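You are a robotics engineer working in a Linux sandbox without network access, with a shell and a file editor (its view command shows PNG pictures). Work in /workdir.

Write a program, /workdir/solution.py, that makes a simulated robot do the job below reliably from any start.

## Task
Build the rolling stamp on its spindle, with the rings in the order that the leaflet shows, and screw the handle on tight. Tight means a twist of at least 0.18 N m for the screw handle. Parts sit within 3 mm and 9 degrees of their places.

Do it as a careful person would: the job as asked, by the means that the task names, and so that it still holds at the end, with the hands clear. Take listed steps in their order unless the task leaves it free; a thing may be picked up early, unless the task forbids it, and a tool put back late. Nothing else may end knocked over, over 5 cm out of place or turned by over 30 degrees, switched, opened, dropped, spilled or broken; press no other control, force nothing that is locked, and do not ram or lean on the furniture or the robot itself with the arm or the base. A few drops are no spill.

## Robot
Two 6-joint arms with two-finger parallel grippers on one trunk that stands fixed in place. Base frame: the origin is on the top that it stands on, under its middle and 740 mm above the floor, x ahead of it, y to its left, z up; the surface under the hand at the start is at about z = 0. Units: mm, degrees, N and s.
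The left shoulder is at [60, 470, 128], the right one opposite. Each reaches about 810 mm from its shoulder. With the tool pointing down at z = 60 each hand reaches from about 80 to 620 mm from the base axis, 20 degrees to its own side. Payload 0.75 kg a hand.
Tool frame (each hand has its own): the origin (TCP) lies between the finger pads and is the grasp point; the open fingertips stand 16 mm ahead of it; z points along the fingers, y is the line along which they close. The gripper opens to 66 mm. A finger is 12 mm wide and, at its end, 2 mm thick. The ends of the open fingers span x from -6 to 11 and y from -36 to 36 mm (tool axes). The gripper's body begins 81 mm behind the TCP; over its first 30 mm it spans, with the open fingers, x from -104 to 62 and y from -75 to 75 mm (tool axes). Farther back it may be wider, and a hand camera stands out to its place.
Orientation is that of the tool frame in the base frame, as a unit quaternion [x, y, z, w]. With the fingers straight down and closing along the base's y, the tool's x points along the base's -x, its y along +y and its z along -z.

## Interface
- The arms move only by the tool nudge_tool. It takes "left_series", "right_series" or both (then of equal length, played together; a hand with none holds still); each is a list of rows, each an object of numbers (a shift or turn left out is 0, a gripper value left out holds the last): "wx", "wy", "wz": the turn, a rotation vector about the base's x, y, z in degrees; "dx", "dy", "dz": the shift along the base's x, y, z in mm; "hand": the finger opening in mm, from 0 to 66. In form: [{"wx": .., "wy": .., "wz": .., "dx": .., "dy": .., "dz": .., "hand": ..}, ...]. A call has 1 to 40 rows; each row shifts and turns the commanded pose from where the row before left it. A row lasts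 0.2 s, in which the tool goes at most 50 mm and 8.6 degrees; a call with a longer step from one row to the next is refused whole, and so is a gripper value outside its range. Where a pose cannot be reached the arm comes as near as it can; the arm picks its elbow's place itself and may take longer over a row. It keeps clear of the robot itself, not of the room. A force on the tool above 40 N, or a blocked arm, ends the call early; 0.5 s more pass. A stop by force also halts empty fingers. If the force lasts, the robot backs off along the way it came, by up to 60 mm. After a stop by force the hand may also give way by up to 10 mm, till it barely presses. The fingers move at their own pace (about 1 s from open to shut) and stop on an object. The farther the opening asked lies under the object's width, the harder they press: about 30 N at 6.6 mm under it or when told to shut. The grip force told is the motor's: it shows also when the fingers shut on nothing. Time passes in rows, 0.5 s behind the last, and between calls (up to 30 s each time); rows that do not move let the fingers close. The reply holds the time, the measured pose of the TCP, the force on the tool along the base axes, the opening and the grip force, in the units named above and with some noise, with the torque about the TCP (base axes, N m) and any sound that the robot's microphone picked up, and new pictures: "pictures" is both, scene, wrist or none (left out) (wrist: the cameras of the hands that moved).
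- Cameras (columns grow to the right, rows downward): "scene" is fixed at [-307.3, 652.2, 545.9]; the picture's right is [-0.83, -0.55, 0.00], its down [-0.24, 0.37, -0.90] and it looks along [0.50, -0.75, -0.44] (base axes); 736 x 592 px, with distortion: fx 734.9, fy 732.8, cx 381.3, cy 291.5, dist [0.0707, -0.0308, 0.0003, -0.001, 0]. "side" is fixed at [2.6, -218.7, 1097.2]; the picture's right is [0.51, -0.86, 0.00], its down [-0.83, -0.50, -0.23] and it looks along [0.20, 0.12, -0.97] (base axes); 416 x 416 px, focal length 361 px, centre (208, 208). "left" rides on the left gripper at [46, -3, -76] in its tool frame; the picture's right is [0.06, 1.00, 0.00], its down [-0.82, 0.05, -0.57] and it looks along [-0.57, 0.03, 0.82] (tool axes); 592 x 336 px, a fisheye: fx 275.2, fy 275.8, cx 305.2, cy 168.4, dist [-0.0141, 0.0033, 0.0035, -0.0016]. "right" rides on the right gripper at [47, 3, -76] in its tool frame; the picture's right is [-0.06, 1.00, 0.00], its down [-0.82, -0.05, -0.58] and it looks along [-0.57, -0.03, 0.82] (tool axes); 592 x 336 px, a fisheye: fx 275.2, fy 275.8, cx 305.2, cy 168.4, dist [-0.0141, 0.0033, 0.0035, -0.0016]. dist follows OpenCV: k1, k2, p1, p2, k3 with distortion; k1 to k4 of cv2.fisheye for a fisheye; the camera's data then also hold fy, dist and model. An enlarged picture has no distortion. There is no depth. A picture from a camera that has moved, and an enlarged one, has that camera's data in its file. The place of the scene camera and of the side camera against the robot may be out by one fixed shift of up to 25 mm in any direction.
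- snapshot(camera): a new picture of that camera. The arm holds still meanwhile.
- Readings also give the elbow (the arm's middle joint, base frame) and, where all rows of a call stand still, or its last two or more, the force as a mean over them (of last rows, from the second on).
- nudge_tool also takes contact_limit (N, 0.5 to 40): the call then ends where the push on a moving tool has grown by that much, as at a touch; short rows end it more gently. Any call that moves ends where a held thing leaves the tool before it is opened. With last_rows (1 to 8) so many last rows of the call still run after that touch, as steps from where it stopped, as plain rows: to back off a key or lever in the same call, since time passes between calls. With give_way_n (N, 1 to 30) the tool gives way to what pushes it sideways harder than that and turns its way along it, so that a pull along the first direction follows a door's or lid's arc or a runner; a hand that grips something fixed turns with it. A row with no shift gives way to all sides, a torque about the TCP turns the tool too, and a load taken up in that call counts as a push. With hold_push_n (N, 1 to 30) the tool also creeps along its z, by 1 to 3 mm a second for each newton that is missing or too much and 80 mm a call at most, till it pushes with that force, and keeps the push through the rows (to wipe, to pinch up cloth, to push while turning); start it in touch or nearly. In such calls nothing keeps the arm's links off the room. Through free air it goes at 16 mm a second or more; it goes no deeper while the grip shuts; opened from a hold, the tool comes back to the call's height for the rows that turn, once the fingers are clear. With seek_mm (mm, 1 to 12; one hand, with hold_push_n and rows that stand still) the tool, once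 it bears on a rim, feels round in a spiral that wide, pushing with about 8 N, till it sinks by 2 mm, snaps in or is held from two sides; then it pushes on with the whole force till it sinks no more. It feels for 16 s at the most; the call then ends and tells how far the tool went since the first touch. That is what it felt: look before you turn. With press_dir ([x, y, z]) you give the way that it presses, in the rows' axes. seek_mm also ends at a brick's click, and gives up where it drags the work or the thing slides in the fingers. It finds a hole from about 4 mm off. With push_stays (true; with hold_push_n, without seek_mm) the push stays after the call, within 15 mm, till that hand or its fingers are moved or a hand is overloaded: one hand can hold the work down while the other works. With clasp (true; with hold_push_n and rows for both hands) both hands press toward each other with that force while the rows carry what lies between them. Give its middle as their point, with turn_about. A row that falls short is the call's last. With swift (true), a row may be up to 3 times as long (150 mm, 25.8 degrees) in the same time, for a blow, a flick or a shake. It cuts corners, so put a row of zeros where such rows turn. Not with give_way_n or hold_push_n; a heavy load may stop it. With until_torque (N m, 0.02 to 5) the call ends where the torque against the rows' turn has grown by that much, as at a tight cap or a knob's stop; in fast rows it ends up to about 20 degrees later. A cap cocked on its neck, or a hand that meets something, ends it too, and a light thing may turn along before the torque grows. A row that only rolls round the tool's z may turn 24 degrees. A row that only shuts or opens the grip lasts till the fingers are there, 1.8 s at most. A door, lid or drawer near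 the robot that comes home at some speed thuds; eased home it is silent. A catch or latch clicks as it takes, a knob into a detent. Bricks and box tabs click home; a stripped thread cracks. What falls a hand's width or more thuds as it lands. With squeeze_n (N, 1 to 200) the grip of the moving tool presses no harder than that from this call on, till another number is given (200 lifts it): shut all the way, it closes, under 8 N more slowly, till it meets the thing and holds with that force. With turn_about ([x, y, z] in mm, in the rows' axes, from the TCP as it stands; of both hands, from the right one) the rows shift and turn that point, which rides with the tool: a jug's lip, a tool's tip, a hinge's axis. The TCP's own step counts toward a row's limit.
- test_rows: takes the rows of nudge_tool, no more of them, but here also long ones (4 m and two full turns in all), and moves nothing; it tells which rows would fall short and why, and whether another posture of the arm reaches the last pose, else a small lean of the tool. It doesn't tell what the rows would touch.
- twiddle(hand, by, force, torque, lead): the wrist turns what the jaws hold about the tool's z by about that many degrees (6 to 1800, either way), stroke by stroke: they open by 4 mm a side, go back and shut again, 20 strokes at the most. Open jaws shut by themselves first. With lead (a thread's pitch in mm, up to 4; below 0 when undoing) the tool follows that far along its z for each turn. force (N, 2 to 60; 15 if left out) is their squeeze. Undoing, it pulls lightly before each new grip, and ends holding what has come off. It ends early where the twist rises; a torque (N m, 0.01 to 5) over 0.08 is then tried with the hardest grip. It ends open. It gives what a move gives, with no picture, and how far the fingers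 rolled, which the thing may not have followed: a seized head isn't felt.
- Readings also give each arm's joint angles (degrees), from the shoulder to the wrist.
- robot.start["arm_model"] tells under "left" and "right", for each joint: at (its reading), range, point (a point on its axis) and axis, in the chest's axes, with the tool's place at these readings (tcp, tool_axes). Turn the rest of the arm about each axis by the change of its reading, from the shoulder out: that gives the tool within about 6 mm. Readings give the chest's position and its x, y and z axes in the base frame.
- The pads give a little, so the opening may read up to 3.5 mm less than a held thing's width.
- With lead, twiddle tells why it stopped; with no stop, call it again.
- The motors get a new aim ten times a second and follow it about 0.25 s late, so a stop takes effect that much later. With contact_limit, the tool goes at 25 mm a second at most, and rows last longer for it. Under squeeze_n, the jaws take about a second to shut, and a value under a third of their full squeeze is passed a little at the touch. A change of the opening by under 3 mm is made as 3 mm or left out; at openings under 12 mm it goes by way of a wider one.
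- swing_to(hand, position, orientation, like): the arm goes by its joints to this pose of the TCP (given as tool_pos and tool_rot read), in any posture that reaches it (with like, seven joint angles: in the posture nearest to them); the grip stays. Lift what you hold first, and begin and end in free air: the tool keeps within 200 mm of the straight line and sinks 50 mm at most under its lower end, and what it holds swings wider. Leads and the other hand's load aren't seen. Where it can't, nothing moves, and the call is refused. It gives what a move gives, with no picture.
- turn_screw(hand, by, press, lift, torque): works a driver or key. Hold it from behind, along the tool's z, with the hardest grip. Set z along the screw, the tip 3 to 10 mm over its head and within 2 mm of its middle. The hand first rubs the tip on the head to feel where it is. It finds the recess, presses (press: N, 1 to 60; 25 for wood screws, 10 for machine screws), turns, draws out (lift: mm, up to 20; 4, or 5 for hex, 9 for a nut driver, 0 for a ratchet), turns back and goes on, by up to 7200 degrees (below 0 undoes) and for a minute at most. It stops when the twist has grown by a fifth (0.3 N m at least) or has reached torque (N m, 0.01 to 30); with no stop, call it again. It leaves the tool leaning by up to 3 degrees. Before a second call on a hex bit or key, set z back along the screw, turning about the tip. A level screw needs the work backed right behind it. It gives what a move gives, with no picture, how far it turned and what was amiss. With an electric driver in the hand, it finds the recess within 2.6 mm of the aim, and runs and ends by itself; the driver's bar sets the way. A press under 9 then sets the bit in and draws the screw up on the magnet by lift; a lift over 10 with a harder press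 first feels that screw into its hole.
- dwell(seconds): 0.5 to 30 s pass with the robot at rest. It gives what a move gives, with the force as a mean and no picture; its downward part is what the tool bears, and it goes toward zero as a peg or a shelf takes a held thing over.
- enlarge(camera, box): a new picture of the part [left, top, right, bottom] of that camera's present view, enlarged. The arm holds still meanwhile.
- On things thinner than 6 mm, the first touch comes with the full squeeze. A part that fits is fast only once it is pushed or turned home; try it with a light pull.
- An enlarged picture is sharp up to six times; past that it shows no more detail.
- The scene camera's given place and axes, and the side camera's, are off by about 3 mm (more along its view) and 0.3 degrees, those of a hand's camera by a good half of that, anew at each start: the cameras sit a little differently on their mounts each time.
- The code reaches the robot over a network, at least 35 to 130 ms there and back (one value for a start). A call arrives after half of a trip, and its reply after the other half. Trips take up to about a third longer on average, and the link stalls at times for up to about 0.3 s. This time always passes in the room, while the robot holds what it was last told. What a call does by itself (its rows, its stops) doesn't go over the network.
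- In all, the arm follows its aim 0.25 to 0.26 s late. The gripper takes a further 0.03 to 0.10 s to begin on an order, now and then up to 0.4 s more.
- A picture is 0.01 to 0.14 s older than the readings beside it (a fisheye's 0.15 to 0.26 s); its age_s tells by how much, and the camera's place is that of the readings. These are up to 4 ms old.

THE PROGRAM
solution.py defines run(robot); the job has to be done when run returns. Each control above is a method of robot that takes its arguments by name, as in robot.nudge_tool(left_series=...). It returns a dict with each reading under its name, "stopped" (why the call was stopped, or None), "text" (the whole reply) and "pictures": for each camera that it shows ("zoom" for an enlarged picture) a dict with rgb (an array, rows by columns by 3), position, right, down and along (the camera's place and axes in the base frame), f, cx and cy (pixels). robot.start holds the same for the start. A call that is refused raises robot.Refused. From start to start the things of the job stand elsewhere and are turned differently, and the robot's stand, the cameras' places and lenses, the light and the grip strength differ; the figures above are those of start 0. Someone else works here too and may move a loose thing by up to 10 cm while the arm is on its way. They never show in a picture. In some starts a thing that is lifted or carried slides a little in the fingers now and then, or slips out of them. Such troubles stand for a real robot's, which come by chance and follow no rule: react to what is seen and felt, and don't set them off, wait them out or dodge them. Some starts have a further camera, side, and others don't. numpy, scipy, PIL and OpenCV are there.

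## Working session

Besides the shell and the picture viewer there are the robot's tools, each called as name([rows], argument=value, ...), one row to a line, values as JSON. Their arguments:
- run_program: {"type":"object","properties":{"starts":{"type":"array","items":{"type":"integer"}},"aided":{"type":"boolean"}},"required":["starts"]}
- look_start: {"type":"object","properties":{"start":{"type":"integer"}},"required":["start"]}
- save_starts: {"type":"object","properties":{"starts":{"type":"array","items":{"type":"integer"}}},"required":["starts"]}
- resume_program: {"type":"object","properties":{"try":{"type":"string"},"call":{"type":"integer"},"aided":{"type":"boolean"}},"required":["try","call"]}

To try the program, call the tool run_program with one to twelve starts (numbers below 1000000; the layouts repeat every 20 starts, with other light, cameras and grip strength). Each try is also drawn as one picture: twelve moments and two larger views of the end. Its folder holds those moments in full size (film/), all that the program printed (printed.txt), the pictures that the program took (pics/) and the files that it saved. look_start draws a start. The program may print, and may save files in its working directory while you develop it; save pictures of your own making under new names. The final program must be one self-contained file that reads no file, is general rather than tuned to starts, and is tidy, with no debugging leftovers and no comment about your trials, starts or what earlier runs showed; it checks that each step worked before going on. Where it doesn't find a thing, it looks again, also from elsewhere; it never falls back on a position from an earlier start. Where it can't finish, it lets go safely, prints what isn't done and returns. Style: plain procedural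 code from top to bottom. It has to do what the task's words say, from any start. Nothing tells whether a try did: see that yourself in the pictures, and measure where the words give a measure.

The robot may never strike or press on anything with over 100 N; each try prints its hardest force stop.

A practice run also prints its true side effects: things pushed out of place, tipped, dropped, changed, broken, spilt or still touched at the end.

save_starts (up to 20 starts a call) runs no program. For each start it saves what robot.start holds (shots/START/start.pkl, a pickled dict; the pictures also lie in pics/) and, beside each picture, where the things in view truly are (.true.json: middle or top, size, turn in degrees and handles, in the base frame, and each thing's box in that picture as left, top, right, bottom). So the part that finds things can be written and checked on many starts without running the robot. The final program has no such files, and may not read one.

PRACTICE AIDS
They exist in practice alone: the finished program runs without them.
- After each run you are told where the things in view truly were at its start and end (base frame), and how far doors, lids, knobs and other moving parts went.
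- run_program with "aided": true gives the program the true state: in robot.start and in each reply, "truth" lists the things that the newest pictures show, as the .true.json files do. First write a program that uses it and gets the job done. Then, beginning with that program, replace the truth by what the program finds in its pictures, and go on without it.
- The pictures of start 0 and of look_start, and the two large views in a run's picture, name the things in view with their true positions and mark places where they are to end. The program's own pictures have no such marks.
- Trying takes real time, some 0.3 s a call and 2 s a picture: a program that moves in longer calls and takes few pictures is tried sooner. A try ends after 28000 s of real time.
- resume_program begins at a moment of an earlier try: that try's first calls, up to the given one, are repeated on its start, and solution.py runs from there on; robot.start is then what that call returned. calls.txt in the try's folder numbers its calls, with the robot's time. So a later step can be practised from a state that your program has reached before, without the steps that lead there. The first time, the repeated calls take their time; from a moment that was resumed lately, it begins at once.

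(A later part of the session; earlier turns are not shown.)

```bash
cd /workdir && cat src/30_vision.py
```

```text
# ---------------------------------------------------------------- pictures

def photo(bot, arm, box=None):
    """A picture from the hand's camera, or an enlarged part of its view."""
    if box is None:
        picture = dict(call(bot, "snapshot", camera=arm["hand"])["pictures"][arm["hand"]])
    else:
        picture = dict(call(bot, "enlarge", camera=arm["hand"], box=box)["pictures"]["zoom"])
    u, _, vt = np.linalg.svd(np.c_[picture["right"], picture["down"], picture["along"]])
    joints = joints_now(bot, arm) - arm["offset"]
    picture.update(arm=arm, joints=joints, rgb=np.asarray(picture["rgb"], np.float32),
                   on_tool=inverse(forward(arm, joints)) @ arm["base"] @ pose(u @ vt, picture["position"]))
    picture["free"] = arm["free"] if box is None else None
    if box is None:
        arm["lens"] = picture
    return picture


def close_up(bot, arm, point, radius):
    """An enlarged picture of what lies within radius of this point."""
    view = dict(arm["lens"], joints=joints_now(bot, arm) - arm["offset"])
    half = np.clip(view["f"] * radius / norm(point - camera(view)[:3, 3]), 50, 150)
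    size = np.array(view["rgb"].shape[1::-1])
    corner = np.clip(pixels(view, point) - half, 0, size - 2 * half)
    return photo(bot, arm, [int(v) for v in (*corner, *(corner + 2 * half))])


def camera(picture):
    """The camera's pose in the base frame or, for a picture marked in_hand, in the tool frame."""
    arm = picture["arm"]
    tool = np.eye(4) if picture.get("in_hand") else forward(arm, picture["joints"] + arm["offset"])
    return tool @ arm["mount"] @ picture["on_tool"]


def pixels(picture, points, eye=None):
    """Where these points of the base frame lie in the picture."""
    X = carry(inverse(camera(picture) if eye is None else eye), points)
    if picture.get("model") == "fisheye":
        r = np.maximum(norm(X[..., :2]), 1e-9)
        angle = np.arctan2(r, X[..., 2])
        scale = angle * np.polyval([*picture["dist"][::-1], 1], angle ** 2) / r
    else:
        scale = 1 / np.maximum(X[..., 2], 1e-3)
    return X[..., :2] * scale[..., None] * [picture["f"], picture.get("fy", picture["f"])] + [picture["cx"], picture["cy"]]


def sample(image, uv):
    """The image's values at these pixels."""
    flat = np.asarray(uv, np.float32).reshape(np.shape(uv)[0], -1, 2)
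    values = cv2.remap(image, flat, None, cv2.INTER_LINEAR, borderMode=cv2.BORDER_REPLICATE)
    return values.reshape(np.shape(uv)[:-1] + image.shape[2:])


def in_view(picture, uv):
    """Which pixels lie in the picture and not on the open fingers."""
    height, width = picture["rgb"].shape[:2]
    inside = (uv[..., 0] > 1) & (uv[..., 0] < width - 2) & (uv[..., 1] > 1) & (uv[..., 1] < height - 2)
    return inside if picture["free"] is None else inside & (sample(picture["free"], uv) > 0.99)


def grid(centre, half, step):
    """Points of a level plane round centre; rows go along x and columns along y."""
    x, y = np.meshgrid(np.arange(-half[0], half[0], step), np.arange(-half[1], half[1], step), indexing="ij")
    return np.stack([x, y, 0 * x], -1) + centre


def peak(score, plane):
    return plane[np.unravel_index(score.argmax(), score.shape)]


def from_above(picture, points):
    """The colours that the picture shows at these points, and where it shows any."""
    uv = pixels(picture, points)
    steep = unit(camera(picture)[:3, 3] - points)[..., 2] > 0.3
    return sample(picture["rgb"], uv), in_view(picture, uv) & steep


def hue_of(rgb):
    """Hue in degrees, saturation from 0 to 1 and value from 0 to 255."""
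    rgb = np.asarray(rgb, np.float32)
    return np.moveaxis(cv2.cvtColor(rgb.reshape(1, -1, 3), cv2.COLOR_RGB2HSV).reshape(rgb.shape), -1, 0)


# ---------------------------------------------------------------- outlines

def girth(points, sides):
    """Distance from the z axis; for a hexagon with corners along x, counted across the flats."""
    if not sides:
        return norm(points[..., :2])
    return np.abs(points @ heading(np.array([30.0, 90.0, 150.0])).T).max(-1)


def rim(z, radius, sides, count=60):
    """Points on a level circle or hexagon, and its direction at each."""
    angle = (np.arange(count) + 0.5) * 360 / count
    if not sides:
        return heading(angle) * radius + UP * z, heading(angle + 90)
    angle = angle[np.abs(wrap(angle, 60)) > 5]
    return heading(angle) * (radius / girth(heading(angle), 6))[:, None] + UP * z, heading(angle // 60 * 60 + 120)


def outline(shape, eye):
    """Points on the edges of a shape that show from eye, and the edges' directions."""
    if "lines" in shape:
        steps = np.linspace(0.15, 0.85, 12)[:, None]
        edges = [(a + (b - a) * steps, np.tile(unit(b - a), (12, 1))) for a, b in shape["lines"]]
        return [np.concatenate(column) for column in zip(*edges)]
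    edges = [rim(*ring) for ring in shape["rims"]]
    for low, high, radius, sides in shape.get("walls", ()):
        heights = np.linspace(low, high, int((high - low) / 2.5) + 3)[1:-1, None] * UP
        spread = np.degrees(np.arccos(min(1, radius / norm(eye[:2]))))
        angles = np.arange(0, 360, 60) if sides else bearing(eye) + np.array([-spread, spread])
        reach = radius / np.cos(np.radians(30)) if sides else radius
        edges += [(heading(float(a)) * reach + heights, np.tile(UP, (len(heights), 1))) for a in angles]
    points, directions = [np.concatenate(column) for column in zip(*edges)]
    probes = points[:, None] + unit(eye - points)[:, None] * np.geomspace(0.6, 200, 36)[:, None]
    hidden = np.zeros(probes.shape[:2], bool)
    for low, high, radius, sides in shape["solid"]:
        hidden |= (probes[..., 2] > low + 0.05) & (probes[..., 2] < high - 0.05) & (girth(probes, sides) < radius - 0.1)
    if "bore" in shape:
        hidden &= girth(probes, shape["bore"][1]) > shape["bore"][0] + 0.1
    return points[~hidden.any(1)], directions[~hidden.any(1)]


def edges_near(picture, shape, T, reach):
    """Looks for an edge within reach mm of each outline point of the shape at T.

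    Gives each edge's offset in pixels, its strength, the pixels a mm there, and how the offset
    follows the six ways in which the shape can move.
    """
    eye = camera(picture)
    points, directions = outline(shape, carry(inverse(T), eye[:3, 3]))
    X = carry(T, points)
    uv = pixels(picture, X, eye)
    seen = in_view(picture, uv) if len(uv) else np.zeros(0, bool)
    if not seen.any():
        return np.zeros(0), np.zeros(0), np.zeros(0), np.zeros((0, 6))
    X, uv, directions = X[seen], uv[seen], directions[seen] @ T[:3, :3].T
    along = unit(pixels(picture, X + 0.1 * directions, eye) - uv)
    across = along[:, ::-1] * [1, -1]
    scale = picture["f"] / norm(X - eye[:3, 3])
    span = max(reach * np.median(scale), 1.5)
    offsets = np.arange(-np.ceil(2 * span) - 2, np.ceil(2 * span) + 2.1) / 2
    line = uv[:, None] + offsets[:, None] * across[:, None]
    colours = sum(sample(picture["rgb"], line + k * along[:, None]) for k in (-1, 0, 1)) / 3
    slope = norm(colours[:, 4:] - colours[:, :-4]) / 2
    offsets = offsets[2:-2]
    left, middle, right = slope[:, :-2], slope[:, 1:-1], slope[:, 2:]
    merit = np.sqrt(middle) * ((middle >= left) & (middle > right)) * np.exp(-(offsets[1:-1] / span) ** 2)
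    rows, best = np.arange(len(uv)), merit.argmax(1)
    left, middle, right = left[rows, best], middle[rows, best], right[rows, best]
    found = offsets[best + 1] + np.clip(0.25 * (right - left) / (2 * middle - left - right + 1e-6), -0.3, 0.3)
    strength = np.where(merit[rows, best] > 0, middle, 0) * in_view(picture, uv + found[:, None] * across)
    pull = np.stack([((pixels(picture, X + 0.1 * e, eye) - uv) * across).sum(1) / 0.1 for e in np.eye(3)], 1)
    return found, strength, scale, np.c_[pull, np.radians(np.cross(X - T[:3, 3], pull))]


def fit_outline(pictures, shape, T, leeway, reaches):
    """Fit the shape's edges to the pictures, from the pose T and with that leeway in moved().

    Returns the pose, and the share of the outline that lies on edges.
    """
    change = np.zeros(6)
    for reach in reaches:
        found = [edges_near(picture, shape, moved(T, change), reach) for picture in pictures]
        offset, strength, scale, pull = [np.concatenate(column) for column in zip(*found)]
        if len(offset) < 15:
            return T, 0.0
        step, width = np.zeros(6), np.maximum(0.35 * reach * scale, 0.6)
        for _ in range(5):
            miss = offset - pull @ step
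            weight = np.minimum(strength / 12, 1) / (1 + (miss / width) ** 2) ** 2 / (2 * width) ** 2
            stiffness = np.diag(1 / np.square(leeway))
            step = np.linalg.solve((pull.T * weight) @ pull + stiffness, (pull.T * weight) @ offset - stiffness @ change)
        change += step
    on_edge = (np.abs(offset - pull @ step) < np.maximum(0.3 * scale, 0.8)) & (strength > 4)
    return moved(T, change), on_edge.mean()


def edge_merit(pictures, shape, T):
    """How much edge the pictures show right on the outline of the shape at T."""
    found = [edges_near(picture, shape, T, 0.8) for picture in pictures]
    return sum((np.minimum(strength, 20) * np.exp(-(offset / np.maximum(0.4 * scale, 0.7)) ** 2)).sum()
               for offset, strength, scale, _ in found)


# ---------------------------------------------------------------- rings and spacers

def band_mean(image, inner, outer, step):
    """The mean of the image over a round band, about each of its points."""
    r = norm(np.stack(np.meshgrid(*[np.arange(-int(outer / step) - 1, int(outer / step) + 2) * step] * 2), -1))
    kernel = ((r >= inner) & (r <= outer)).astype(np.float32)
    return cv2.filter2D(image, -1, kernel / kernel.sum())


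def discs_in(picture, centre, half, step=1.6):
    """The rings and spacers that the picture shows within half (x, y) of centre."""
    plane = grid(centre, np.add(half, 32), step)
    rgb, shown = from_above(picture, plane)
    eye, found = camera(picture)[:3, 3], []
    for shape in (RING, SPACER):
        bore, radius = shape["bore"][0], shape["radius"]
        band = (bore + 2.5, radius - 3, step)
        face = band_mean(rgb, *band)
        spread = np.sqrt(np.maximum(band_mean((rgb * rgb).sum(-1), *band) - (face * face).sum(-1), 0))
        contrast = np.minimum(norm(face - band_mean(rgb, 0, bore - 2.5, step)),
                              norm(face - band_mean(rgb, radius + 2, radius + 7, step)))
        hue, saturation, value = hue_of(face)
        likely = saturation > 0.3 if shape is RING else (saturation < 0.3) & (value > 90)
        score = contrast / (spread + 12) * likely * (band_mean(shown.astype(np.float32), *band) > 0.9)
        peaks = np.argwhere((score == cv2.dilate(score, np.ones((15, 15)))) & (score > 0.7))
        for i, j in sorted(peaks, key=lambda p: -score[tuple(p)])[:14]:
            start = pose(p=plane[i, j] - UP * shape["height"] / 2)
            part = measure_disc([picture], shape, start, 0.06 * norm(eye - plane[i, j]))
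            part.update(name=name_of(shape, face[i, j]), colour=face[i, j], score=score[i, j])
            if part["match"] > 0.55:
                found.append(part)
    return found


def measure_disc(pictures, shape, T, leeway, lean=12.0):
    """Fit a ring or spacer near the pose T, with the turn of a ring's hexagon."""
    loose = [leeway] * 3 + [lean, lean, 10.0]
    top = {**shape, "rims": shape["rims"][:2]}
    rounded = {**shape, "rims": [shape["rims"][0], (shape["height"] / 2, 1.03 * shape["bore"][0], 0)]}
    T, _ = fit_outline(pictures, rounded, T, loose, (5, 3.5, 2.5))
    if shape is RING:
        T = max((T @ spun(spin) for spin in range(0, 60, 10)), key=lambda option: edge_merit(pictures, shape, option))
    T, match = fit_outline(pictures, top, T, loose, (2, 1.3, 0.8, 0.8))
    return {"shape": shape, "pose": T, "match": match}


def name_of(shape, colour):
    if shape is SPACER:
        return "spacer"
    return min(HUES, key=lambda name: abs(wrap(hue_of(colour)[0] - HUES[name])))


# ---------------------------------------------------------------- the handle in pictures

def reddened(picture, red=150, light=100, blur=0.5):
    """The picture as redness and lightness, on a log scale, which sets the dark handle off from shadows."""
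    log = np.log(cv2.GaussianBlur(picture["rgb"], (0, 0), blur) + 5)
    return {**picture, "rgb": np.stack([red * (log[..., 0] - log[..., 1]), light * log.mean(-1)], -1)}


def stands(T):
    return T[2, 2] > 0.9


def lying_handle(yaw, place):
    return pose(turn([0, 0, yaw]) @ turn([0, 95, 0]), place)


def likeness(picture, T, plane, step):
    """How well the handle's silhouette fits a reddened picture, with the pose T moved to each point of a level plane."""
    eye, reach = camera(picture)[:3, 3], int(66 / step)
    inner = np.zeros((2 * reach + 1,) * 2, np.uint8)
    for low, high, radius, sides in HANDLE["solid"]:
        rays = carry(T, np.concatenate([rim(z, radius, sides)[0] for z in (low, high)])) - eye
        spots = (eye + rays * ((T[2, 3] - eye[2]) / rays[:, 2:]) - T[:3, 3])[:, 1::-1] / step + reach
        cv2.fillConvexPoly(inner, cv2.convexHull(np.round(spots * 8).astype(np.int32)), 1, shift=3)
    outer = cv2.dilate(inner, np.ones((2 * int(5 / step) + 1,) * 2)) - inner
    red, shown = from_above(picture, plane)
    red = red[..., 0]
    stats = []
    for mask in (inner, outer):
        share, mean, square = [cv2.filter2D(np.float32(shown * red ** power), -1, np.float32(mask / mask.sum()),
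                                            borderType=cv2.BORDER_CONSTANT) for power in (0, 1, 2)]
        mean, square = mean / np.maximum(share, 0.01), square / np.maximum(share, 0.01)
        stats.append((share, mean, np.maximum(square - mean ** 2, 0)))
    (share, mean, spread), (share_out, mean_out, spread_out) = stats
    return (mean - mean_out) / np.sqrt(spread + spread_out + 150) * (share > 0.8) * (share_out > 0.5)


def measure_handle(picture, starts, leeway):
    """Fit the handle to a picture from each of these poses. Returns the best pose and its match."""
    pictures = [reddened(picture)]
    fits = [fit_outline(pictures, HANDLE, T, leeway, (4, 3, 2, 1.3, 0.8, 0.8)) for T in starts]
    return max(fits, key=lambda fit: fit[1] * edge_merit(pictures, HANDLE, fit[0]))


def refine_handle(picture, T):
    """Fit a handle that stands or lies about at T. Returns its pose and the match."""
    if stands(T):
        starts = [T @ spun(spin) for spin in (0, 15, -15, 30)]
    else:
        across = unit(np.cross(UP, T[:3, 2]))
        starts = [moved(T, np.r_[0, 0, 0, across * lean]) @ spun(spin) for lean in (0, 8, -8) for spin in (0, 20, -20)]
    T, _ = measure_handle(picture, starts, [5, 5, 5, 8, 8, 8])
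    starts = [T] + [moved(T, step * way) for step in np.diag([2.0, 2, 3, 5, 5, 5]) for way in (1, -1)]
    return measure_handle(picture, starts, [4, 4, 4, 6, 6, 6])


def handle_in(picture, centre, half, step=1.6):
    """Where the picture shows the handle best within half (x, y) of centre: a score and a pose for it lying, and standing."""
    red, found = reddened(picture, 250, 0, 0.8), []
    for ways in ([lying_handle(yaw, centre) for yaw in range(0, 360, 12)], [pose(p=centre + UP * 15)]):
        near, reach = centre, half
        for _ in range(2):
            planes = [grid(np.r_[near[:2], T[2, 3]], np.add(reach, 50), step) for T in ways]
            scores = [likeness(red, pose(T[:3, :3], plane.mean((0, 1))), plane, step) for T, plane in zip(ways, planes)]
            best = np.argmax([score.max() for score in scores])
            near, reach = peak(scores[best], planes[best]), (15, 15)
        found.append((scores[best].max(), pose(ways[best][:3, :3], near)))
    return found
```

```bash
cd /workdir && cat src/40_survey.py
```

```text
# ---------------------------------------------------------------- survey and calibration

def find_fingers(arm, pictures):
    """Find the open fingers, the one thing that is dark in all pictures, and from them the camera's mount."""
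    brightest = dict(pictures[0], rgb=np.sort([p["rgb"] for p in pictures], axis=0)[-3:].mean(0), free=None)
    tool = forward(arm, brightest["joints"] + arm["offset"])
    fits = [fit_outline([brightest], FINGERS, tool @ pose(p=(x, 0, z)), [3, 3, 3, 0.2, 0.2, 0.2], (3, 3, 2, 1.2, 0.6, 0.6))
            for x, z in ((0, 0), (-2.5, 4), (2.5, -4), (2.5, 3), (-2.5, -3))]
    seen, match = max(fits, key=lambda fit: fit[1])
    note("fingers", match, (inverse(tool) @ seen)[:3, 3])  #DBG
    if match > 0.7:
        arm["mount"] = arm["by_fingers"] = inverse(seen) @ tool @ arm["mount"]
    light = brightest["rgb"].max(-1)
    arm["free"] = cv2.erode((light > 0.55 * np.median(light[:80, 150:450])).astype(np.float32), np.ones((5, 5)))
    for picture in pictures:
        picture["free"] = arm["free"]


def top_of(part):
    return carry(part["pose"], UP * part["shape"]["height"] / 2)


def sightings(picture, centre=TABLE_MIDDLE, half=TABLE_HALF):
    """The sure finds of discs_in(), each with its line of sight in the camera's frame."""
    found = [part for part in discs_in(picture, centre, half) if part["score"] > 1.5 and part["match"] > 0.7]
    for part in found:
        part.update(picture=picture, ray=unit(carry(inverse(camera(picture)), top_of(part))))
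    return found


def alike(a, b):
    """Whether two finds can be the same part."""
    return a["shape"] is b["shape"] and (a["shape"] is SPACER
                                         or abs(wrap(hue_of(a["colour"])[0] - hue_of(b["colour"])[0])) < 14)


def gather(finds, gate):
    """Group the finds of the same part. Each group comes with the middle of the part's top."""
    groups = []
    for find in sorted(finds, key=lambda f: -(camera(f["picture"])[:3, :3] @ f["ray"])[2], reverse=True):
        eye = camera(find["picture"])
        ray = eye[:3, :3] @ find["ray"]
        place = eye[:3, 3] + ray * (BOARD_TOP / 2 + 2 + find["shape"]["height"] - eye[2, 3]) / ray[2]
        near = [(norm(np.cross(np.mean(places, 0) - place, ray)), k) for k, (group, places) in enumerate(groups)
                if alike(group[0], find) and not any(f["picture"] is find["picture"] for f in group)]
        if near and min(near)[0] < gate[find["shape"] is SPACER]:
            for column, item in zip(groups[min(near)[1]], (find, place)):
                column.append(item)
        else:
            groups.append(([find], [place]))
    return [(group, np.mean(places, 0)) for group, places in groups]


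def adjust(arms, groups, tolerance, flat):
    """Bundle adjustment: the arms' errors and the parts' places that explain the finds.

    With flat, a part that lies about as high as the board or the table is taken to lie on it.
    """
    finds = [(k, find) for k, (group, _) in enumerate(groups) for find in group]
    owner = np.array([k for k, _ in finds])
    side = np.array([HANDS.index(f["picture"]["arm"]["hand"]) for _, f in finds])
    joints = np.array([f["picture"]["joints"] for _, f in finds])
    on_tool = np.array([f["picture"]["on_tool"] for _, f in finds])
    rays = np.array([f["ray"] for _, f in finds])
    places = np.array([place for _, place in groups])
    heights = np.array([group[0]["shape"]["height"] for group, _ in groups])
    level = heights + np.where(places[:, 2] - heights > BOARD_TOP / 2, BOARD_TOP, 0)
    if flat:
        firmness = np.where(np.abs(places[:, 2] - level) < 2.5, 3.0, 0.1)
    else:
        level, firmness = heights + BOARD_TOP - 2, 0.25
    usual = np.array([1, 0.4, 0.5, 2.5, 1.5, 2,  0.3, 0.4, 0.3, 0.2, 0.2, 0.2,  4, 2.5, 1.5, 0.3, 0.3, 0.05] * 2)

    def corrected(arm, errors):
        return {**arm, "errors": errors, "offset": errors[:6], "base": moved_about(arm["shoulder"], errors[12:]),
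                "mount": moved_about(UP * 16, errors[6:12]) @ arm["by_fingers"]}

    def misses(x):
        eyes = np.zeros((len(finds), 4, 4))
        for k, errors in enumerate(x[:36].reshape(2, 18)):
            arm = corrected(arms[k], errors)
            eyes[side == k] = forward(arm, joints[side == k] + arm["offset"]) @ arm["mount"] @ on_tool[side == k]
        seen = np.einsum("nji,nj->ni", eyes[:, :3, :3], x[36:].reshape(-1, 3)[owner] - eyes[:, :3, 3])
        return (unit(seen) - rays) * finds[0][1]["picture"]["f"]

    def residuals(x):
        miss = misses(x)
        squared = (miss ** 2).sum(1, keepdims=True) / tolerance ** 2 + 1e-9
        robust = miss * np.sqrt(np.log1p(squared) / squared)
        return np.r_[robust.ravel() / 0.3, x[:36] / usual, (x[38::3] - level) * firmness]

    x = least_squares(residuals, np.r_[arms[0]["errors"], arms[1]["errors"], places.ravel()], max_nfev=25, ftol=1e-4).x
    for arm, errors in zip(arms, x[:36].reshape(2, 18)):
        arm.update(corrected(arm, errors))
    miss = norm(misses(x))
    if flat: note("adjust", len(groups), len(finds), "median %.2f" % np.median(miss), "out", (miss > 2).sum(), x[:18], x[18:36])  #DBG
    return [([f for (j, f), m in zip(finds, miss) if j == k and m < 2.5 * tolerance], place)
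            for k, place in enumerate(x[36:].reshape(-1, 3))]


def calibrate(arms, finds):
    """Calibrate the arms on the finds. Returns the finds by part, with the middle of each part's top."""
    for gate, tolerance in (((70, 30), 8.0), ((30, 25), 3.0), ((15, 15), 1.0)):
        groups = [(group, place) for group, place in gather(finds, gate) if len(group) > 1]
        if sum(len(group) for group, _ in groups) < 25:
            raise Failed("too few parts in sight")
        groups = adjust(arms, groups, tolerance, flat=False)
    return adjust(arms, [(group, place) for group, place in groups if len(group) > 1], 1.0, flat=True)


def mosaic(pictures, plane):
    """The median colour that the pictures show at each point of a plane (0 where none shows it)."""
    views = [from_above(picture, plane) for picture in pictures]
    ordered = np.sort([np.where(shown[..., None], rgb, 999) for rgb, shown in views], axis=0)
    middle = np.sum([shown for _, shown in views], axis=0) // 2
    return np.take_along_axis(ordered, np.minimum(middle, len(views) - 1)[None, ..., None], 0)[0] % 999


def find_board(world, pictures):
    """Find the wooden stand that holds the spindle, and how the grey board round it is turned."""
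    plane = grid(TABLE_MIDDLE * [1, 1, 0] + UP * BOARD_TOP, TABLE_HALF, 3.0)
    rgb = mosaic(pictures, plane)
    warmth = np.clip(rgb[..., 0] - rgb[..., 2], 0, 50)
    middle = peak(band_mean(warmth, 0, 46, 3.0) - band_mean(warmth, 55, 66, 3.0), plane)
    T, match = fit_outline(pictures, STAND, pose(p=middle * [1, 1, 0]), [8, 8, 0.3, 0.1, 0.1, 0.1], (6, 4, 2, 1, 1))
    note("stand", T[:3, 3], match)  #DBG
    if match < 0.45:
        raise Failed("the spindle's stand was not found")
    world["spindle"], world["leaflet"] = T[:2, 3], (0.0, LEAFLET_HALF + 100)
    grey = np.median(rgb[np.abs(norm(plane[..., :2] - T[:2, 3]) - 80) < 20], axis=0)
    is_grey = (norm(unit(rgb) - unit(grey)) < 0.08) & (np.abs(np.log(norm(rgb) + 1) - np.log(norm(grey))) < 0.45)
    covered = lambda yaw: (on_board({**world, "yaw": yaw}, plane[is_grey]) > 0).sum()
    world["yaw"] = max(np.arange(-90, 90, 3.0), key=covered)
    world["yaw"] = max(world["yaw"] + np.arange(-3, 3, 0.25), key=covered)


def spot_handle(world, pictures):
    """The places where a dark brown thing of the handle's size lies, the likeliest first."""
    plane = grid(TABLE_MIDDLE * [1, 1, 0] + UP * 24, TABLE_HALF, 3.0)
    rgb = mosaic(pictures, plane)
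    light = np.median(rgb.max(-1)[on_board(world, plane) > 0])
    hue, saturation, value = hue_of(rgb)
    brown = (np.abs(wrap(hue - 15)) < 22) & (saturation > 0.2) & (value < light)
    for x, y, radius, _ in posts(world):
        brown &= norm(plane[..., :2] - (x, y)) > radius + 8
    brown = brown.astype(np.float32)
    score = band_mean(brown, 0, 18, 3.0) - 3 * band_mean(brown, 55, 70, 3.0)
    score[(off_leaflet(world, plane) < 0) | (plane[..., 0] < -95)] = 0
    spots = []
    while score.max() > 0.3 and len(spots) < 3:
        spots.append(peak(score, plane))
        note("handle spot", spots[-1], score.max())  #DBG
        score[norm(plane - spots[-1]) < 70] = 0
    return spots


def survey(bot, world):
    """Look over the whole table with both hands, each time from other places. Returns the pictures."""
    pictures, change = [], [0, 6, -6][world["surveys"] % 3] * np.array([1, 2, 1, -2, 0])
    world["surveys"] += 1
    for arm in bot["arms"]:
        park(bot, world, arm)
    for arm in bot["arms"]:
        taken = []
        for view in VIEWS:
            T = next((T for T in (over_table(arm, *(view + change)), over_table(arm, *view))
                      if strain(world, arm, T) < np.inf), None)
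            if T is not None:
                travel(bot, world, arm, T)
                taken.append(photo(bot, arm))
        park(bot, world, arm)
        if arm["free"] is None:
            find_fingers(arm, taken)
        pictures += taken
    return pictures


def meeting_point(group, near):
    """Where the lines of sight of a group of finds meet; one line alone gives its point nearest to near."""
    eyes = np.array([camera(find["picture"]) for find in group])
    rays = np.einsum("nij,nj->ni", eyes[:, :3, :3], [find["ray"] for find in group])
    across = np.eye(3) - rays[:, :, None] * rays[:, None]
    return near + np.linalg.solve(across.sum(0) + 0.01 * np.eye(3), np.einsum("nij,nj->i", across, eyes[:, :3, 3] - near))


def lying_at(group, top):
    """The part that a group of finds shows, with its top's middle at top."""
    best = max(group, key=lambda find: find["match"] * unit(camera(find["picture"])[:3, 3] - top)[2])
    shape = best["shape"]
    start = pose(best["pose"][:3, :3], top - UP * shape["height"] / 2)
    part = measure_disc([find["picture"] for find in group], shape, start, 2.0)
    return {**part, "name": name_of(shape, np.median([find["colour"] for find in group], axis=0))}


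def take_stock(bot, world):
    """Survey the table, and note where the spindle and the loose parts are.

    The first survey also calibrates the arms.
    """
    pictures = survey(bot, world)
    finds = [find for picture in pictures for find in sightings(picture)]
    if "spindle" in world:
        groups = [(group, meeting_point(group, place)) for group, place in gather(finds, (22, 18))]
    else:
        groups = calibrate(bot["arms"], finds)
    find_board(world, pictures)
    world["loose"] = []
    for group, top in sorted(groups, key=lambda g: -len(g[0])):
        sure = len(group) > 1 or any(find["score"] > 2.2 and find["match"] > 0.8 for find in group)
        if sure and top[2] < SEAT_TOP and all(norm(top - top_of(part)) > 25 for part in world["loose"]):
            world["loose"].append(lying_at(group, top))
    note("stock", [(part["name"], part["pose"][:3, 3].round().tolist(), round(between(part["pose"][:3, 2], UP))) for part in world["loose"]])  #DBG
    for spot in spot_handle(world, pictures):
        if find_handle(bot, world, spot):
            break


def look_at(bot, world, point, distance, tilts, arms, yaws=range(0, 360, 15)):
    """Bring a camera to where it sees the point just beyond the fingertips. Returns that arm."""
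    R = np.array([tool_axes(yaw, tilt) for yaw in yaws for tilt in tilts])
    options = []
    for arm, extra in itertools.product(arms, (0, 40, 90, 150)):
        poses = pose(R, point - R @ (arm["lens"]["on_tool"][:3, 3] + (distance + extra) * unit([-0.3, 0, 1])))
        cost = strain(world, arm, poses, margin=16) + extra / 3
        options.append((cost.min(), arm, poses[cost.argmin()]))
    cost, arm, T = min(options, key=lambda option: option[0])
    if cost == np.inf:
        raise Failed("no camera can be brought to look there")
    make_way(bot, world, arm)
    travel(bot, world, arm, T)
    return arm


# ---------------------------------------------------------------- the leaflet

def order_in(picture, world):
    """The rings' order, lowest first, in the leaflet's drawing of the finished stamp, or None.

    That is the one place where all six colours stand at full strength in a close, even column.
    It also tells where the leaflet stands along the board.
    """
    step = 0.6
    rise, aside = np.meshgrid(np.arange(-90, 150, step), np.arange(-300, 300, step), indexing="ij")
    page = leaflet_middle(world) + np.stack([0.5 * rise, aside, 0.87 * rise], -1) @ turn([0, 0, world["yaw"]]).T
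    uv = pixels(picture, page)
    hue, saturation, value = hue_of(sample(cv2.GaussianBlur(picture["rgb"] / paper_in(picture) * 200, (0, 0), 0.8), uv))
    nearest = np.where(in_view(picture, uv), np.argmin([np.abs(wrap(hue - h)) for h, _, _ in INKS.values()], axis=0), -1)
    masks = [(nearest == k) & (np.abs(wrap(hue - h)) < 25) & (saturation > least) & (value > 35) & (value < most)
             for k, (h, least, most) in enumerate(INKS.values())]
    window = np.array([70, 18]) / step
    counts = [cv2.boxFilter(mask.astype(np.float32), -1, tuple(int(v) for v in window[::-1]), normalize=False) for mask in masks]
    fewest = cv2.blur(np.min(counts, axis=0), (15, 15))
    if fewest.max() < 40:
        return None
    centre = np.array(np.unravel_index(fewest.argmax(), fewest.shape))
    spots = [np.argwhere(mask) for mask in masks]
    heights, across = step * np.array([np.median(s[(np.abs(s - centre) < window * 0.6).all(1)], axis=0) for s in spots]).T
    steps = np.diff(np.sort(heights))
    note("leaflet", fewest.max(), steps, across - across.mean())  #DBG
    if np.abs(steps / steps.mean() - 1).max() > 0.45 or np.ptp(across) > 1.2 * steps.mean():
        return None
    world["leaflet"] = (aside[0, 0] + across.mean() - DRAWING_ASIDE, LEAFLET_HALF + 8)
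    note("leaflet aside", world["leaflet"])  #DBG
    return [list(INKS)[k] for k in np.argsort(heights)]


def paper_in(picture):
    """The colour of the brightest large part of the picture."""
    colours = picture["rgb"][::4, ::4].reshape(-1, 3)
    low, high = np.percentile(colours.min(1), [75, 95])
    return np.median(colours[(colours.min(1) >= low) & (colours.min(1) <= high)], axis=0)


def leaflet_middle(world, aside=0.0):
    """A point of the leaflet's lower row, which leans behind the board."""
    return np.r_[world["spindle"], 65] + turn([0, 0, world["yaw"]]) @ [260, aside, 0]


def read_leaflet(bot, world):
    """The rings' order, once two pictures of the leaflet agree on it."""
    read = []
    for aside, distance in ((-100, 330), (-50, 290), (-150, 290), (0, 330), (-100, 250), (80, 330), (-200, 330)):
        point = leaflet_middle(world, aside)
        arm = look_at(bot, world, point, distance, (35, 45), bot["arms"], world["yaw"] + np.arange(-40, 41, 10))
        order = order_in(close_up(bot, arm, point, 130), world)
        if order and order in read:
            return order
        read.append(order)
    raise Failed("the leaflet could not be read")
```

```bash
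cd /workdir && cat src/50_discs.py
```

```text
# ---------------------------------------------------------------- taking and putting down

def floor_under(world, points, margin=0.0):
    return BOARD_TOP * (on_board(world, points) > -margin)


def tips(poses, width, opening):
    """The fingertips' corners, from shut on this width to open, for each tool pose."""
    corners = [(x, side * y, 16.65) for x in (-2.2, 2.8, 7.8) for side in (-1, 1) for y in (width / 2, opening / 2 + 3)]
    return np.einsum("nij,sj->nsi", poses[:, :3, :3], corners) + poses[:, None, :3, 3]


def opening_for(shape):
    return min(66.0, 2 * shape["radius"] + 18)


def forget(world, part):
    world["loose"] = [other for other in world["loose"] if other is not part]


def refresh(world, picture, centre, half):
    """Note rings and spacers that the picture shows in new places."""
    for find in sightings(picture, centre, half):
        place = find["pose"][:3, 3]
        known = any(part["name"] == find["name"] and norm(np.cross(part["pose"][:3, 3] - place, camera(picture)[:3, :3] @ find["ray"])) < 12
                    for part in world["loose"])
        if not known and find["score"] > 2.2 and find["match"] > 0.8 and norm(place[:2] - world["spindle"]) > 55 and -12 < place[2] < 45:
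            note("new place", find["name"], place, find["score"], find["match"])  #DBG
            if find["name"] != "spacer":
                world["loose"] = [part for part in world["loose"] if part["name"] != find["name"]]
            world["loose"].append({key: find[key] for key in ("name", "shape", "pose")})


def take(bot, world, arm, part, grip):
    """From just above it, go down to the grip, shut the fingers on the part and lift it."""
    slide(bot, arm, shifted(grip, UP * 16))
    settle(bot, arm, shifted(grip, UP * 16), level=1.5, height=3)
    if slide(bot, arm, shifted(grip, UP * 1.5), step=5, contact_limit=22) or not settle(bot, arm, grip, level=1.3, height=0.8):
        miss = tool_now(bot, arm)[:3, 3] - grip[:3, 3]
        if norm(miss[:2]) > 2.5 or abs(miss[2]) > 1.8:
            raise Failed(f"the fingers did not get down to the {part['name']}")
    tool = tool_now(bot, arm)
    opening = fingers(bot, arm, 0)
    note("shut", part["name"], opening, tool_now(bot, arm)[:3, 3] - tool[:3, 3])  #DBG
    if not -4.5 < opening - part["shape"]["width"] < 5:
        fingers(bot, arm, opening_for(part["shape"]))
        raise Failed(f"the fingers missed the {part['name']}")
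    forget(world, part)
    held = inverse(tool) @ part["pose"]
    arm["held"] = {**part, "pose": shifted(held, [0, -held[1, 3], 0])}
    if slide(bot, arm, shifted(tool, UP * 45), step=12) or not holding(bot, arm):
        raise Failed(f"the {part['name']} slipped out")


def holding(bot, arm):
    return arm["held"] is not None and reading(bot, arm, "opening") > arm["held"]["shape"]["width"] - 6


def free_spots(world, step):
    """Points on the board with room round them, and how much room each has."""
    spots = grid(np.r_[world["spindle"], BOARD_TOP], (330, 330), step).reshape(-1, 3)
    things = posts(world)
    room = np.minimum((norm(spots[:, None, :2] - things[:, :2]) - things[:, 2]).min(1), on_board(world, spots) + 10)
    enough = room > min(55, room.max() - 5)
    return spots[enough], room[enough]


def resting_cost(world, arm, held, rests):
    """How awkward it is to put the held part down in each of these poses."""
    tools, opening = rests @ inverse(held["pose"]), opening_for(held["shape"])
    cost = strain(world, arm, tools, opening, ("held", "floor"))
    cost[tips(tools, opening, opening)[..., 2].min(1) < BOARD_TOP - 1] = np.inf
    return cost + strain(world, arm, shifted(tools, UP * 45), opening, ("held",))


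def put_down(bot, world, arm, rest):
    """Lower the held part onto the board in the pose rest, let go and draw back. Returns the part."""
    tool = rest @ inverse(arm["held"]["pose"])
    travel(bot, world, arm, shifted(tool, UP * 45))
    slide(bot, arm, shifted(tool, UP * 8), step=12)
    if not holding(bot, arm):
        raise Failed(f"the {arm['held']['name']} slipped out")
    if not slide(bot, arm, shifted(tool, UP * 1.5), step=4, contact_limit=16):
        settle(bot, arm, shifted(tool, UP * 0.8), level=3, height=0.7, tries=3)
    part = {**arm["held"], "pose": tool_now(bot, arm) @ arm["held"]["pose"]}
    fingers(bot, arm, min(66, part["shape"]["width"] + 30))
    arm["held"] = None
    world["loose"].append(part)
    now = tool_now(bot, arm)
    slide(bot, arm, shifted(now, unit(UP - now[:3, 2]) * 60), step=15)
    return part


# ---------------------------------------------------------------- rings and spacers

def shape_of(name):
    return {"spacer": SPACER, "handle": HANDLE}.get(name, RING)


def fingertip_grips(world, part, R):
    """With the tool axes R (many), the poses that take a ring or spacer by the fingertips,
    and how far the fingertips then reach below its top."""
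    shape, centre = part["shape"], part["pose"][:3, 3]
    poses = pose(R, centre - R @ [4.7, 0, 13.5])
    corners = tips(poses, shape["width"], opening_for(shape))
    underside = centre[2] - shape["height"] / 2
    error = underside - floor_under(world, centre)
    floor = floor_under(world, corners, 2.5) + (error if abs(error) < 2.5 else 0)
    poses[:, 2, 3] += np.maximum(floor + 2.3 - corners[..., 2], underside + 2.3 - corners[..., 2]).max(1)
    return poses, underside + shape["height"] - tips(poses, shape["width"], shape["width"])[..., 2].min(1)


def on_spindle(world, spins, height):
    return pose(np.array([turn([0, 0, spin]) for spin in spins]), np.r_[world["spindle"], height])


def threading_cost(world, arm, shape, held):
    """For parts held in these poses (many): the ways to turn them on the spindle, and how awkward each is."""
    spins = world["yaw"] + np.arange(0, 360, 60 if shape is RING else 20)
    low = max(world["top"] + shape["height"] / 2, STUD_TOP - 70)
    return spins, sum(strain(world, arm, on_spindle(world, spins, height) @ inverse(held)[:, None], shape["width"] + 14,
                             ("held", "stack", "shaft")) for height in (STUD_TOP + 45, low))


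def plan_grips(world, arm, part, R):
    """The grips with the tool axes R (many), and what each costs, counting the way onto the spindle."""
    shape, normal = part["shape"], part["pose"][:3, 2]
    grips, reach = fingertip_grips(world, part, R)
    cost = strain(world, arm, grips, opening_for(shape), (part, "floor"), margin=2.5)
    cost += strain(world, arm, shifted(grips, UP * 38), opening_for(shape)) / 2
    cost += np.where(reach > 3.2, 8 * np.maximum(5.5 - reach, 0), np.inf) + 150 * np.maximum(np.abs(R[:, :, 1] @ normal) - 0.06, 0)
    cost += np.abs(np.degrees(np.arccos(np.clip(-R[:, :, 2] @ normal, -1, 1))) - TILT) * 0.6
    cost[np.abs(R[:, :, 1] @ normal) > 0.26] = np.inf
    if np.isfinite(cost).any():
        held = inverse(grips[np.isfinite(cost)]) @ part["pose"]
        cost[np.isfinite(cost)] += np.minimum(threading_cost(world, arm, shape, held)[1].min(1), 150)
    return grips, cost


def best_grip(world, arms, part):
    """The cheapest grip on a ring or spacer: its cost, the arm and the tool's pose."""
    R = np.array([tool_axes(yaw, tilt) for yaw in np.arange(0, 360, 7.5) for tilt in (0, 15, 30, 40, 50)])
    plans = [(arm, *plan_grips(world, arm, part, R)) for arm in arms]
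    return min(((cost.min(), arm, grips[cost.argmin()]) for arm, grips, cost in plans), key=lambda plan: plan[0])


def measure_close(bot, arm, part):
    """Measure a lying ring or spacer in an enlarged picture. Returns whether it is there."""
    picture = close_up(bot, arm, top_of(part), part["shape"]["radius"] + 22)
    found = measure_disc([picture], part["shape"], part["pose"], 4.0)
    if found["match"] < 0.75:
        others = [find for find in discs_in(picture, top_of(part), (20, 20)) if find["name"] == part["name"]]
        found = max(others + [found], key=lambda find: find["match"])
    note("close", part["name"], "%.2f" % found["match"], found["pose"][:3, 3] - part["pose"][:3, 3], found["pose"][2, 3], between(found["pose"][:3, 2], UP))  #DBG
    keep("fit", (part["shape"], found["pose"]))  #DBG
    face = carry(found["pose"], rim(part["shape"]["height"] / 2, part["shape"]["radius"] - 5, 0)[0])
    colour = np.median(sample(picture["rgb"], pixels(picture, face)), axis=0)
    if found["match"] < 0.6 or name_of(part["shape"], colour) != part["name"]:
        return False
    part["pose"] = found["pose"]
    return True


def pick_disc(bot, world, name):
    """Find a ring or spacer of this name and take it up. Returns the arm that holds it."""
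    for _ in range(6):
        plans = [(*best_grip(world, bot["arms"], part), part) for part in world["loose"] if part["name"] == name]
        if not plans:
            raise Failed(f"no {name} in sight")
        cost, arm, grip, part = min(plans, key=lambda plan: plan[0])
        note("plan", name, arm["hand"], "%.0f" % cost, part["pose"][:3, 3], joints_for(arm, grip))  #DBG
        if cost == np.inf:
            raise Failed(f"no way to grip the {name}")
        make_way(bot, world, arm)
        fingers(bot, arm, 66)
        travel(bot, world, arm, shifted(grip, UP * 38))
        refresh(world, photo(bot, arm), top_of(part), (130, 130))
        if not any(part is other for other in world["loose"]):
            continue
        if not measure_close(bot, arm, part):
            forget(world, part)
            look_round(bot, world, top_of(part), [arm])
            continue
        grips, costs = plan_grips(world, arm, part, grip[None, :3, :3])
        if costs[0] < cost + 20:
            fingers(bot, arm, opening_for(part["shape"]))
            take(bot, world, arm, part, grips[0])
            return arm
    raise Failed(f"the {name} could not be taken up")


def look_round(bot, world, point, arms):
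    """Look from higher up, and from two sides, at what lies round a point."""
    yaws = np.arange(0, 360, 15)
    for _ in range(2):
        arm = look_at(bot, world, point, 300, (-15, 0), arms, yaws)
        refresh(world, photo(bot, arm), point, (200, 200))
        yaws = yaws[np.abs(wrap(yaws + 90 - bearing(tool_now(bot, arm)[:3, 1]))) > 50]


def measure_held(bot, arm, picture):
    """Measure how the ring or spacer sits in the fingers. Returns whether that worked."""
    shape = arm["held"]["shape"]
    tool = forward(arm, picture["joints"] + arm["offset"])
    best = {"match": 0}
    for shift, lean in itertools.product(((0, 0, 0), (0, 0, 4), (4, 0, 0), (-4, 0, 0), (0, 0, -4)), (0, 15, -15)):
        found = measure_disc([picture], shape, tool @ moved(arm["held"]["pose"], np.r_[shift, 0, lean, 0]), 3.0)
        found["pose"], _ = fit_outline([picture], shape, found["pose"], [2, 2, 2, 5, 5, 5], (0.8, 0.5))
        best = max(best, found, key=lambda find: find["match"])
        if best["match"] > 0.8:
            break
    held = inverse(tool) @ best["pose"]
    note("held", "%.2f" % best["match"], held[:3, 3] - arm["held"]["pose"][:3, 3], turn_of(held[:3, :3] @ arm["held"]["pose"][:3, :3].T))  #DBG
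    keep("fit", (shape, best["pose"]))  #DBG
    if best["match"] > 0.55:
        arm["held"]["pose"] = held
    return best["match"] > 0.55


def measure_tip(world, picture):
    """The pose of the stud's top with the shaft's hexagon, as this picture shows it."""
    expected = pose(turn([0, 0, world["yaw"]]), np.r_[world["spindle"], STUD_TOP])
    shape = {**TIP, "walls": [(max(-70, world["top"] + 12 - STUD_TOP), -20, 7, 6), TIP["walls"][1]]} if world["top"] < 178 else {**TIP, "walls": TIP["walls"][1:]}
    fits = [fit_outline([picture], shape, shifted(expected, heading(angle) * off), [2.5, 2.5, 0.5, 0.5, 0.5, 2.5], (2, 1.5, 1, 0.6, 0.5))
            for off, angle in [(0, 0.0)] + [(2.5, float(angle)) for angle in range(0, 360, 60)]]
    T, match = max(fits, key=lambda fit: fit[1] - 0.02 * norm(fit[0][:3, 3] - expected[:3, 3]))
    note("tip", "%.2f" % match, T[:3, 3] - expected[:3, 3], turn_of(T[:3, :3] @ expected[:3, :3].T))  #DBG
    keep("fit", (shape, T))  #DBG
    return T if match > 0.4 else expected


def hover(bot, world, arm):
    """Hold the part over the spindle and measure both. Returns the part's place on the stud's top."""
    shape = arm["held"]["shape"]
    for _ in range(4):
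        spins, cost = threading_cost(world, arm, shape, arm["held"]["pose"][None])
        if cost.min() == np.inf:
            raise Failed(f"the {arm['held']['name']} sits badly in the fingers")
        spin = spins[cost.argmin()]
        travel(bot, world, arm, on_spindle(world, [spin], STUD_TOP + 45)[0] @ inverse(arm["held"]["pose"]))
        picture = close_up(bot, arm, np.r_[world["spindle"], STUD_TOP + 22], 52)
        if not holding(bot, arm) or not measure_held(bot, arm, picture):
            raise Failed(f"the {arm['held']['name']} is not seen in the fingers")
        now = tool_now(bot, arm) @ arm["held"]["pose"]
        tip = measure_tip(world, picture)
        yaw = bearing(now[:3, 0])
        if shape is RING:
            yaw += wrap(bearing(tip[:3, 0]) - yaw, 60)
        place = pose(turn([0, 0, yaw]), tip[:3, 3] + UP * shape["height"] / 2)
        if norm(turn_of(place[:3, :3] @ now[:3, :3].T)) < 8:
            return place
    raise Failed(f"the {arm['held']['name']} does not keep still in the fingers")


def thread(bot, world, arm):
    """Pass the held ring or spacer down the shaft, let it go and draw the hand back."""
    shape, name = arm["held"]["shape"], arm["held"]["name"]
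    drop = STUD_TOP - world["top"]
    for wiggle in (0, 0, 5, -5):
        top = hover(bot, world, arm) @ spun(wiggle) @ inverse(arm["held"]["pose"])
        depths = np.linspace(0, drop - 1.5, 24)
        q = joints_for(arm, shifted(np.tile(top, (24, 1, 1)), -UP * depths[:, None]))
        fine = (clearance(world, arm, q, shape["width"], ("held", "stack")) > 1) & (joint_room(arm, q) > 0)
        deepest = depths[max(np.cumprod(fine).sum() - 1, 0)]
        slide(bot, arm, shifted(top, UP * 6), step=12)
        settle(bot, arm, shifted(top, UP * 4), level=0.8, height=2)
        stopped = slide(bot, arm, shifted(top, -UP * 9), step=4, contact_limit=20)
        if not stopped:
            settle(bot, arm, shifted(top, -UP * 9), level=1.0, height=2, tries=3)
            for _ in range(2):
                if not stopped and top[2, 3] - tool_now(bot, arm)[2, 3] < deepest - 3:
                    stopped = slide(bot, arm, shifted(top, -UP * deepest), step=5, contact_limit=22)
        now = tool_now(bot, arm)
        depth = top[2, 3] - now[2, 3]
        note("down", name, "%.1f of %.1f (%.1f)" % (depth, deepest, drop), (now[:3, 3] - top[:3, 3])[:2], reading(bot, arm, "wrist_force"), reading(bot, arm, "opening"))  #DBG
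        if depth > min(32, deepest - 3.5) or not holding(bot, arm):
            break
        slide(bot, arm, shifted(now, UP * (depth + 30)), step=8)
    else:
        raise Failed(f"the {name} does not go onto the shaft")
    fingers(bot, arm, min(66, shape["width"] + 24))
    arm["held"] = None
    draw_back(bot, world, arm)


def draw_back(bot, world, arm):
    """Take the open fingers from round the spindle."""
    now = tool_now(bot, arm)
    back = unit(-now[:3, 2] + np.cross(now[:3, 1], UP) * np.sign(now[:3, 0] @ np.cross(now[:3, 1], UP)) * 0.4)
    for distance in (70, 100, 130, 160):
        T = shifted(now, back * distance)
        if clearance(world, arm, joints_for(arm, T), reading(bot, arm, "opening"))[0] > 16:
            break
    slide(bot, arm, T, step=15, rest=2)


def seated(bot, world, arm, name):
    """Whether a picture shows this ring or spacer lying on top of the stack."""
    shape = shape_of(name)
    expected = on_spindle(world, [world["yaw"]], world["top"] + shape["height"] / 2)[0]
    picture = close_up(bot, arm, expected[:3, 3], 50)
    top = {**shape, "rims": shape["rims"][:1]}
    T, match = fit_outline([picture], top, expected, [1.5, 1.5, 1.5, 2, 2, 0.1], (3, 2, 1.2, 0.8, 0.6))
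    face = carry(T, rim(shape["height"] / 2, shape["radius"] - 2.5, 0)[0])
    colour = np.median(sample(picture["rgb"], pixels(picture, face)), axis=0)
    right = hue_of(colour)[1] < 0.35 if shape is SPACER else hue_of(colour)[1] > 0.3 and name_of(shape, colour) == name
    note("seated", name, "%.2f" % match, T[:3, 3] - expected[:3, 3], between(T[:3, 2], UP), hue_of(colour))  #DBG
    keep("fit", (top, T))  #DBG
    return right and match > 0.5 and abs(T[2, 3] - expected[2, 3]) < 3
```

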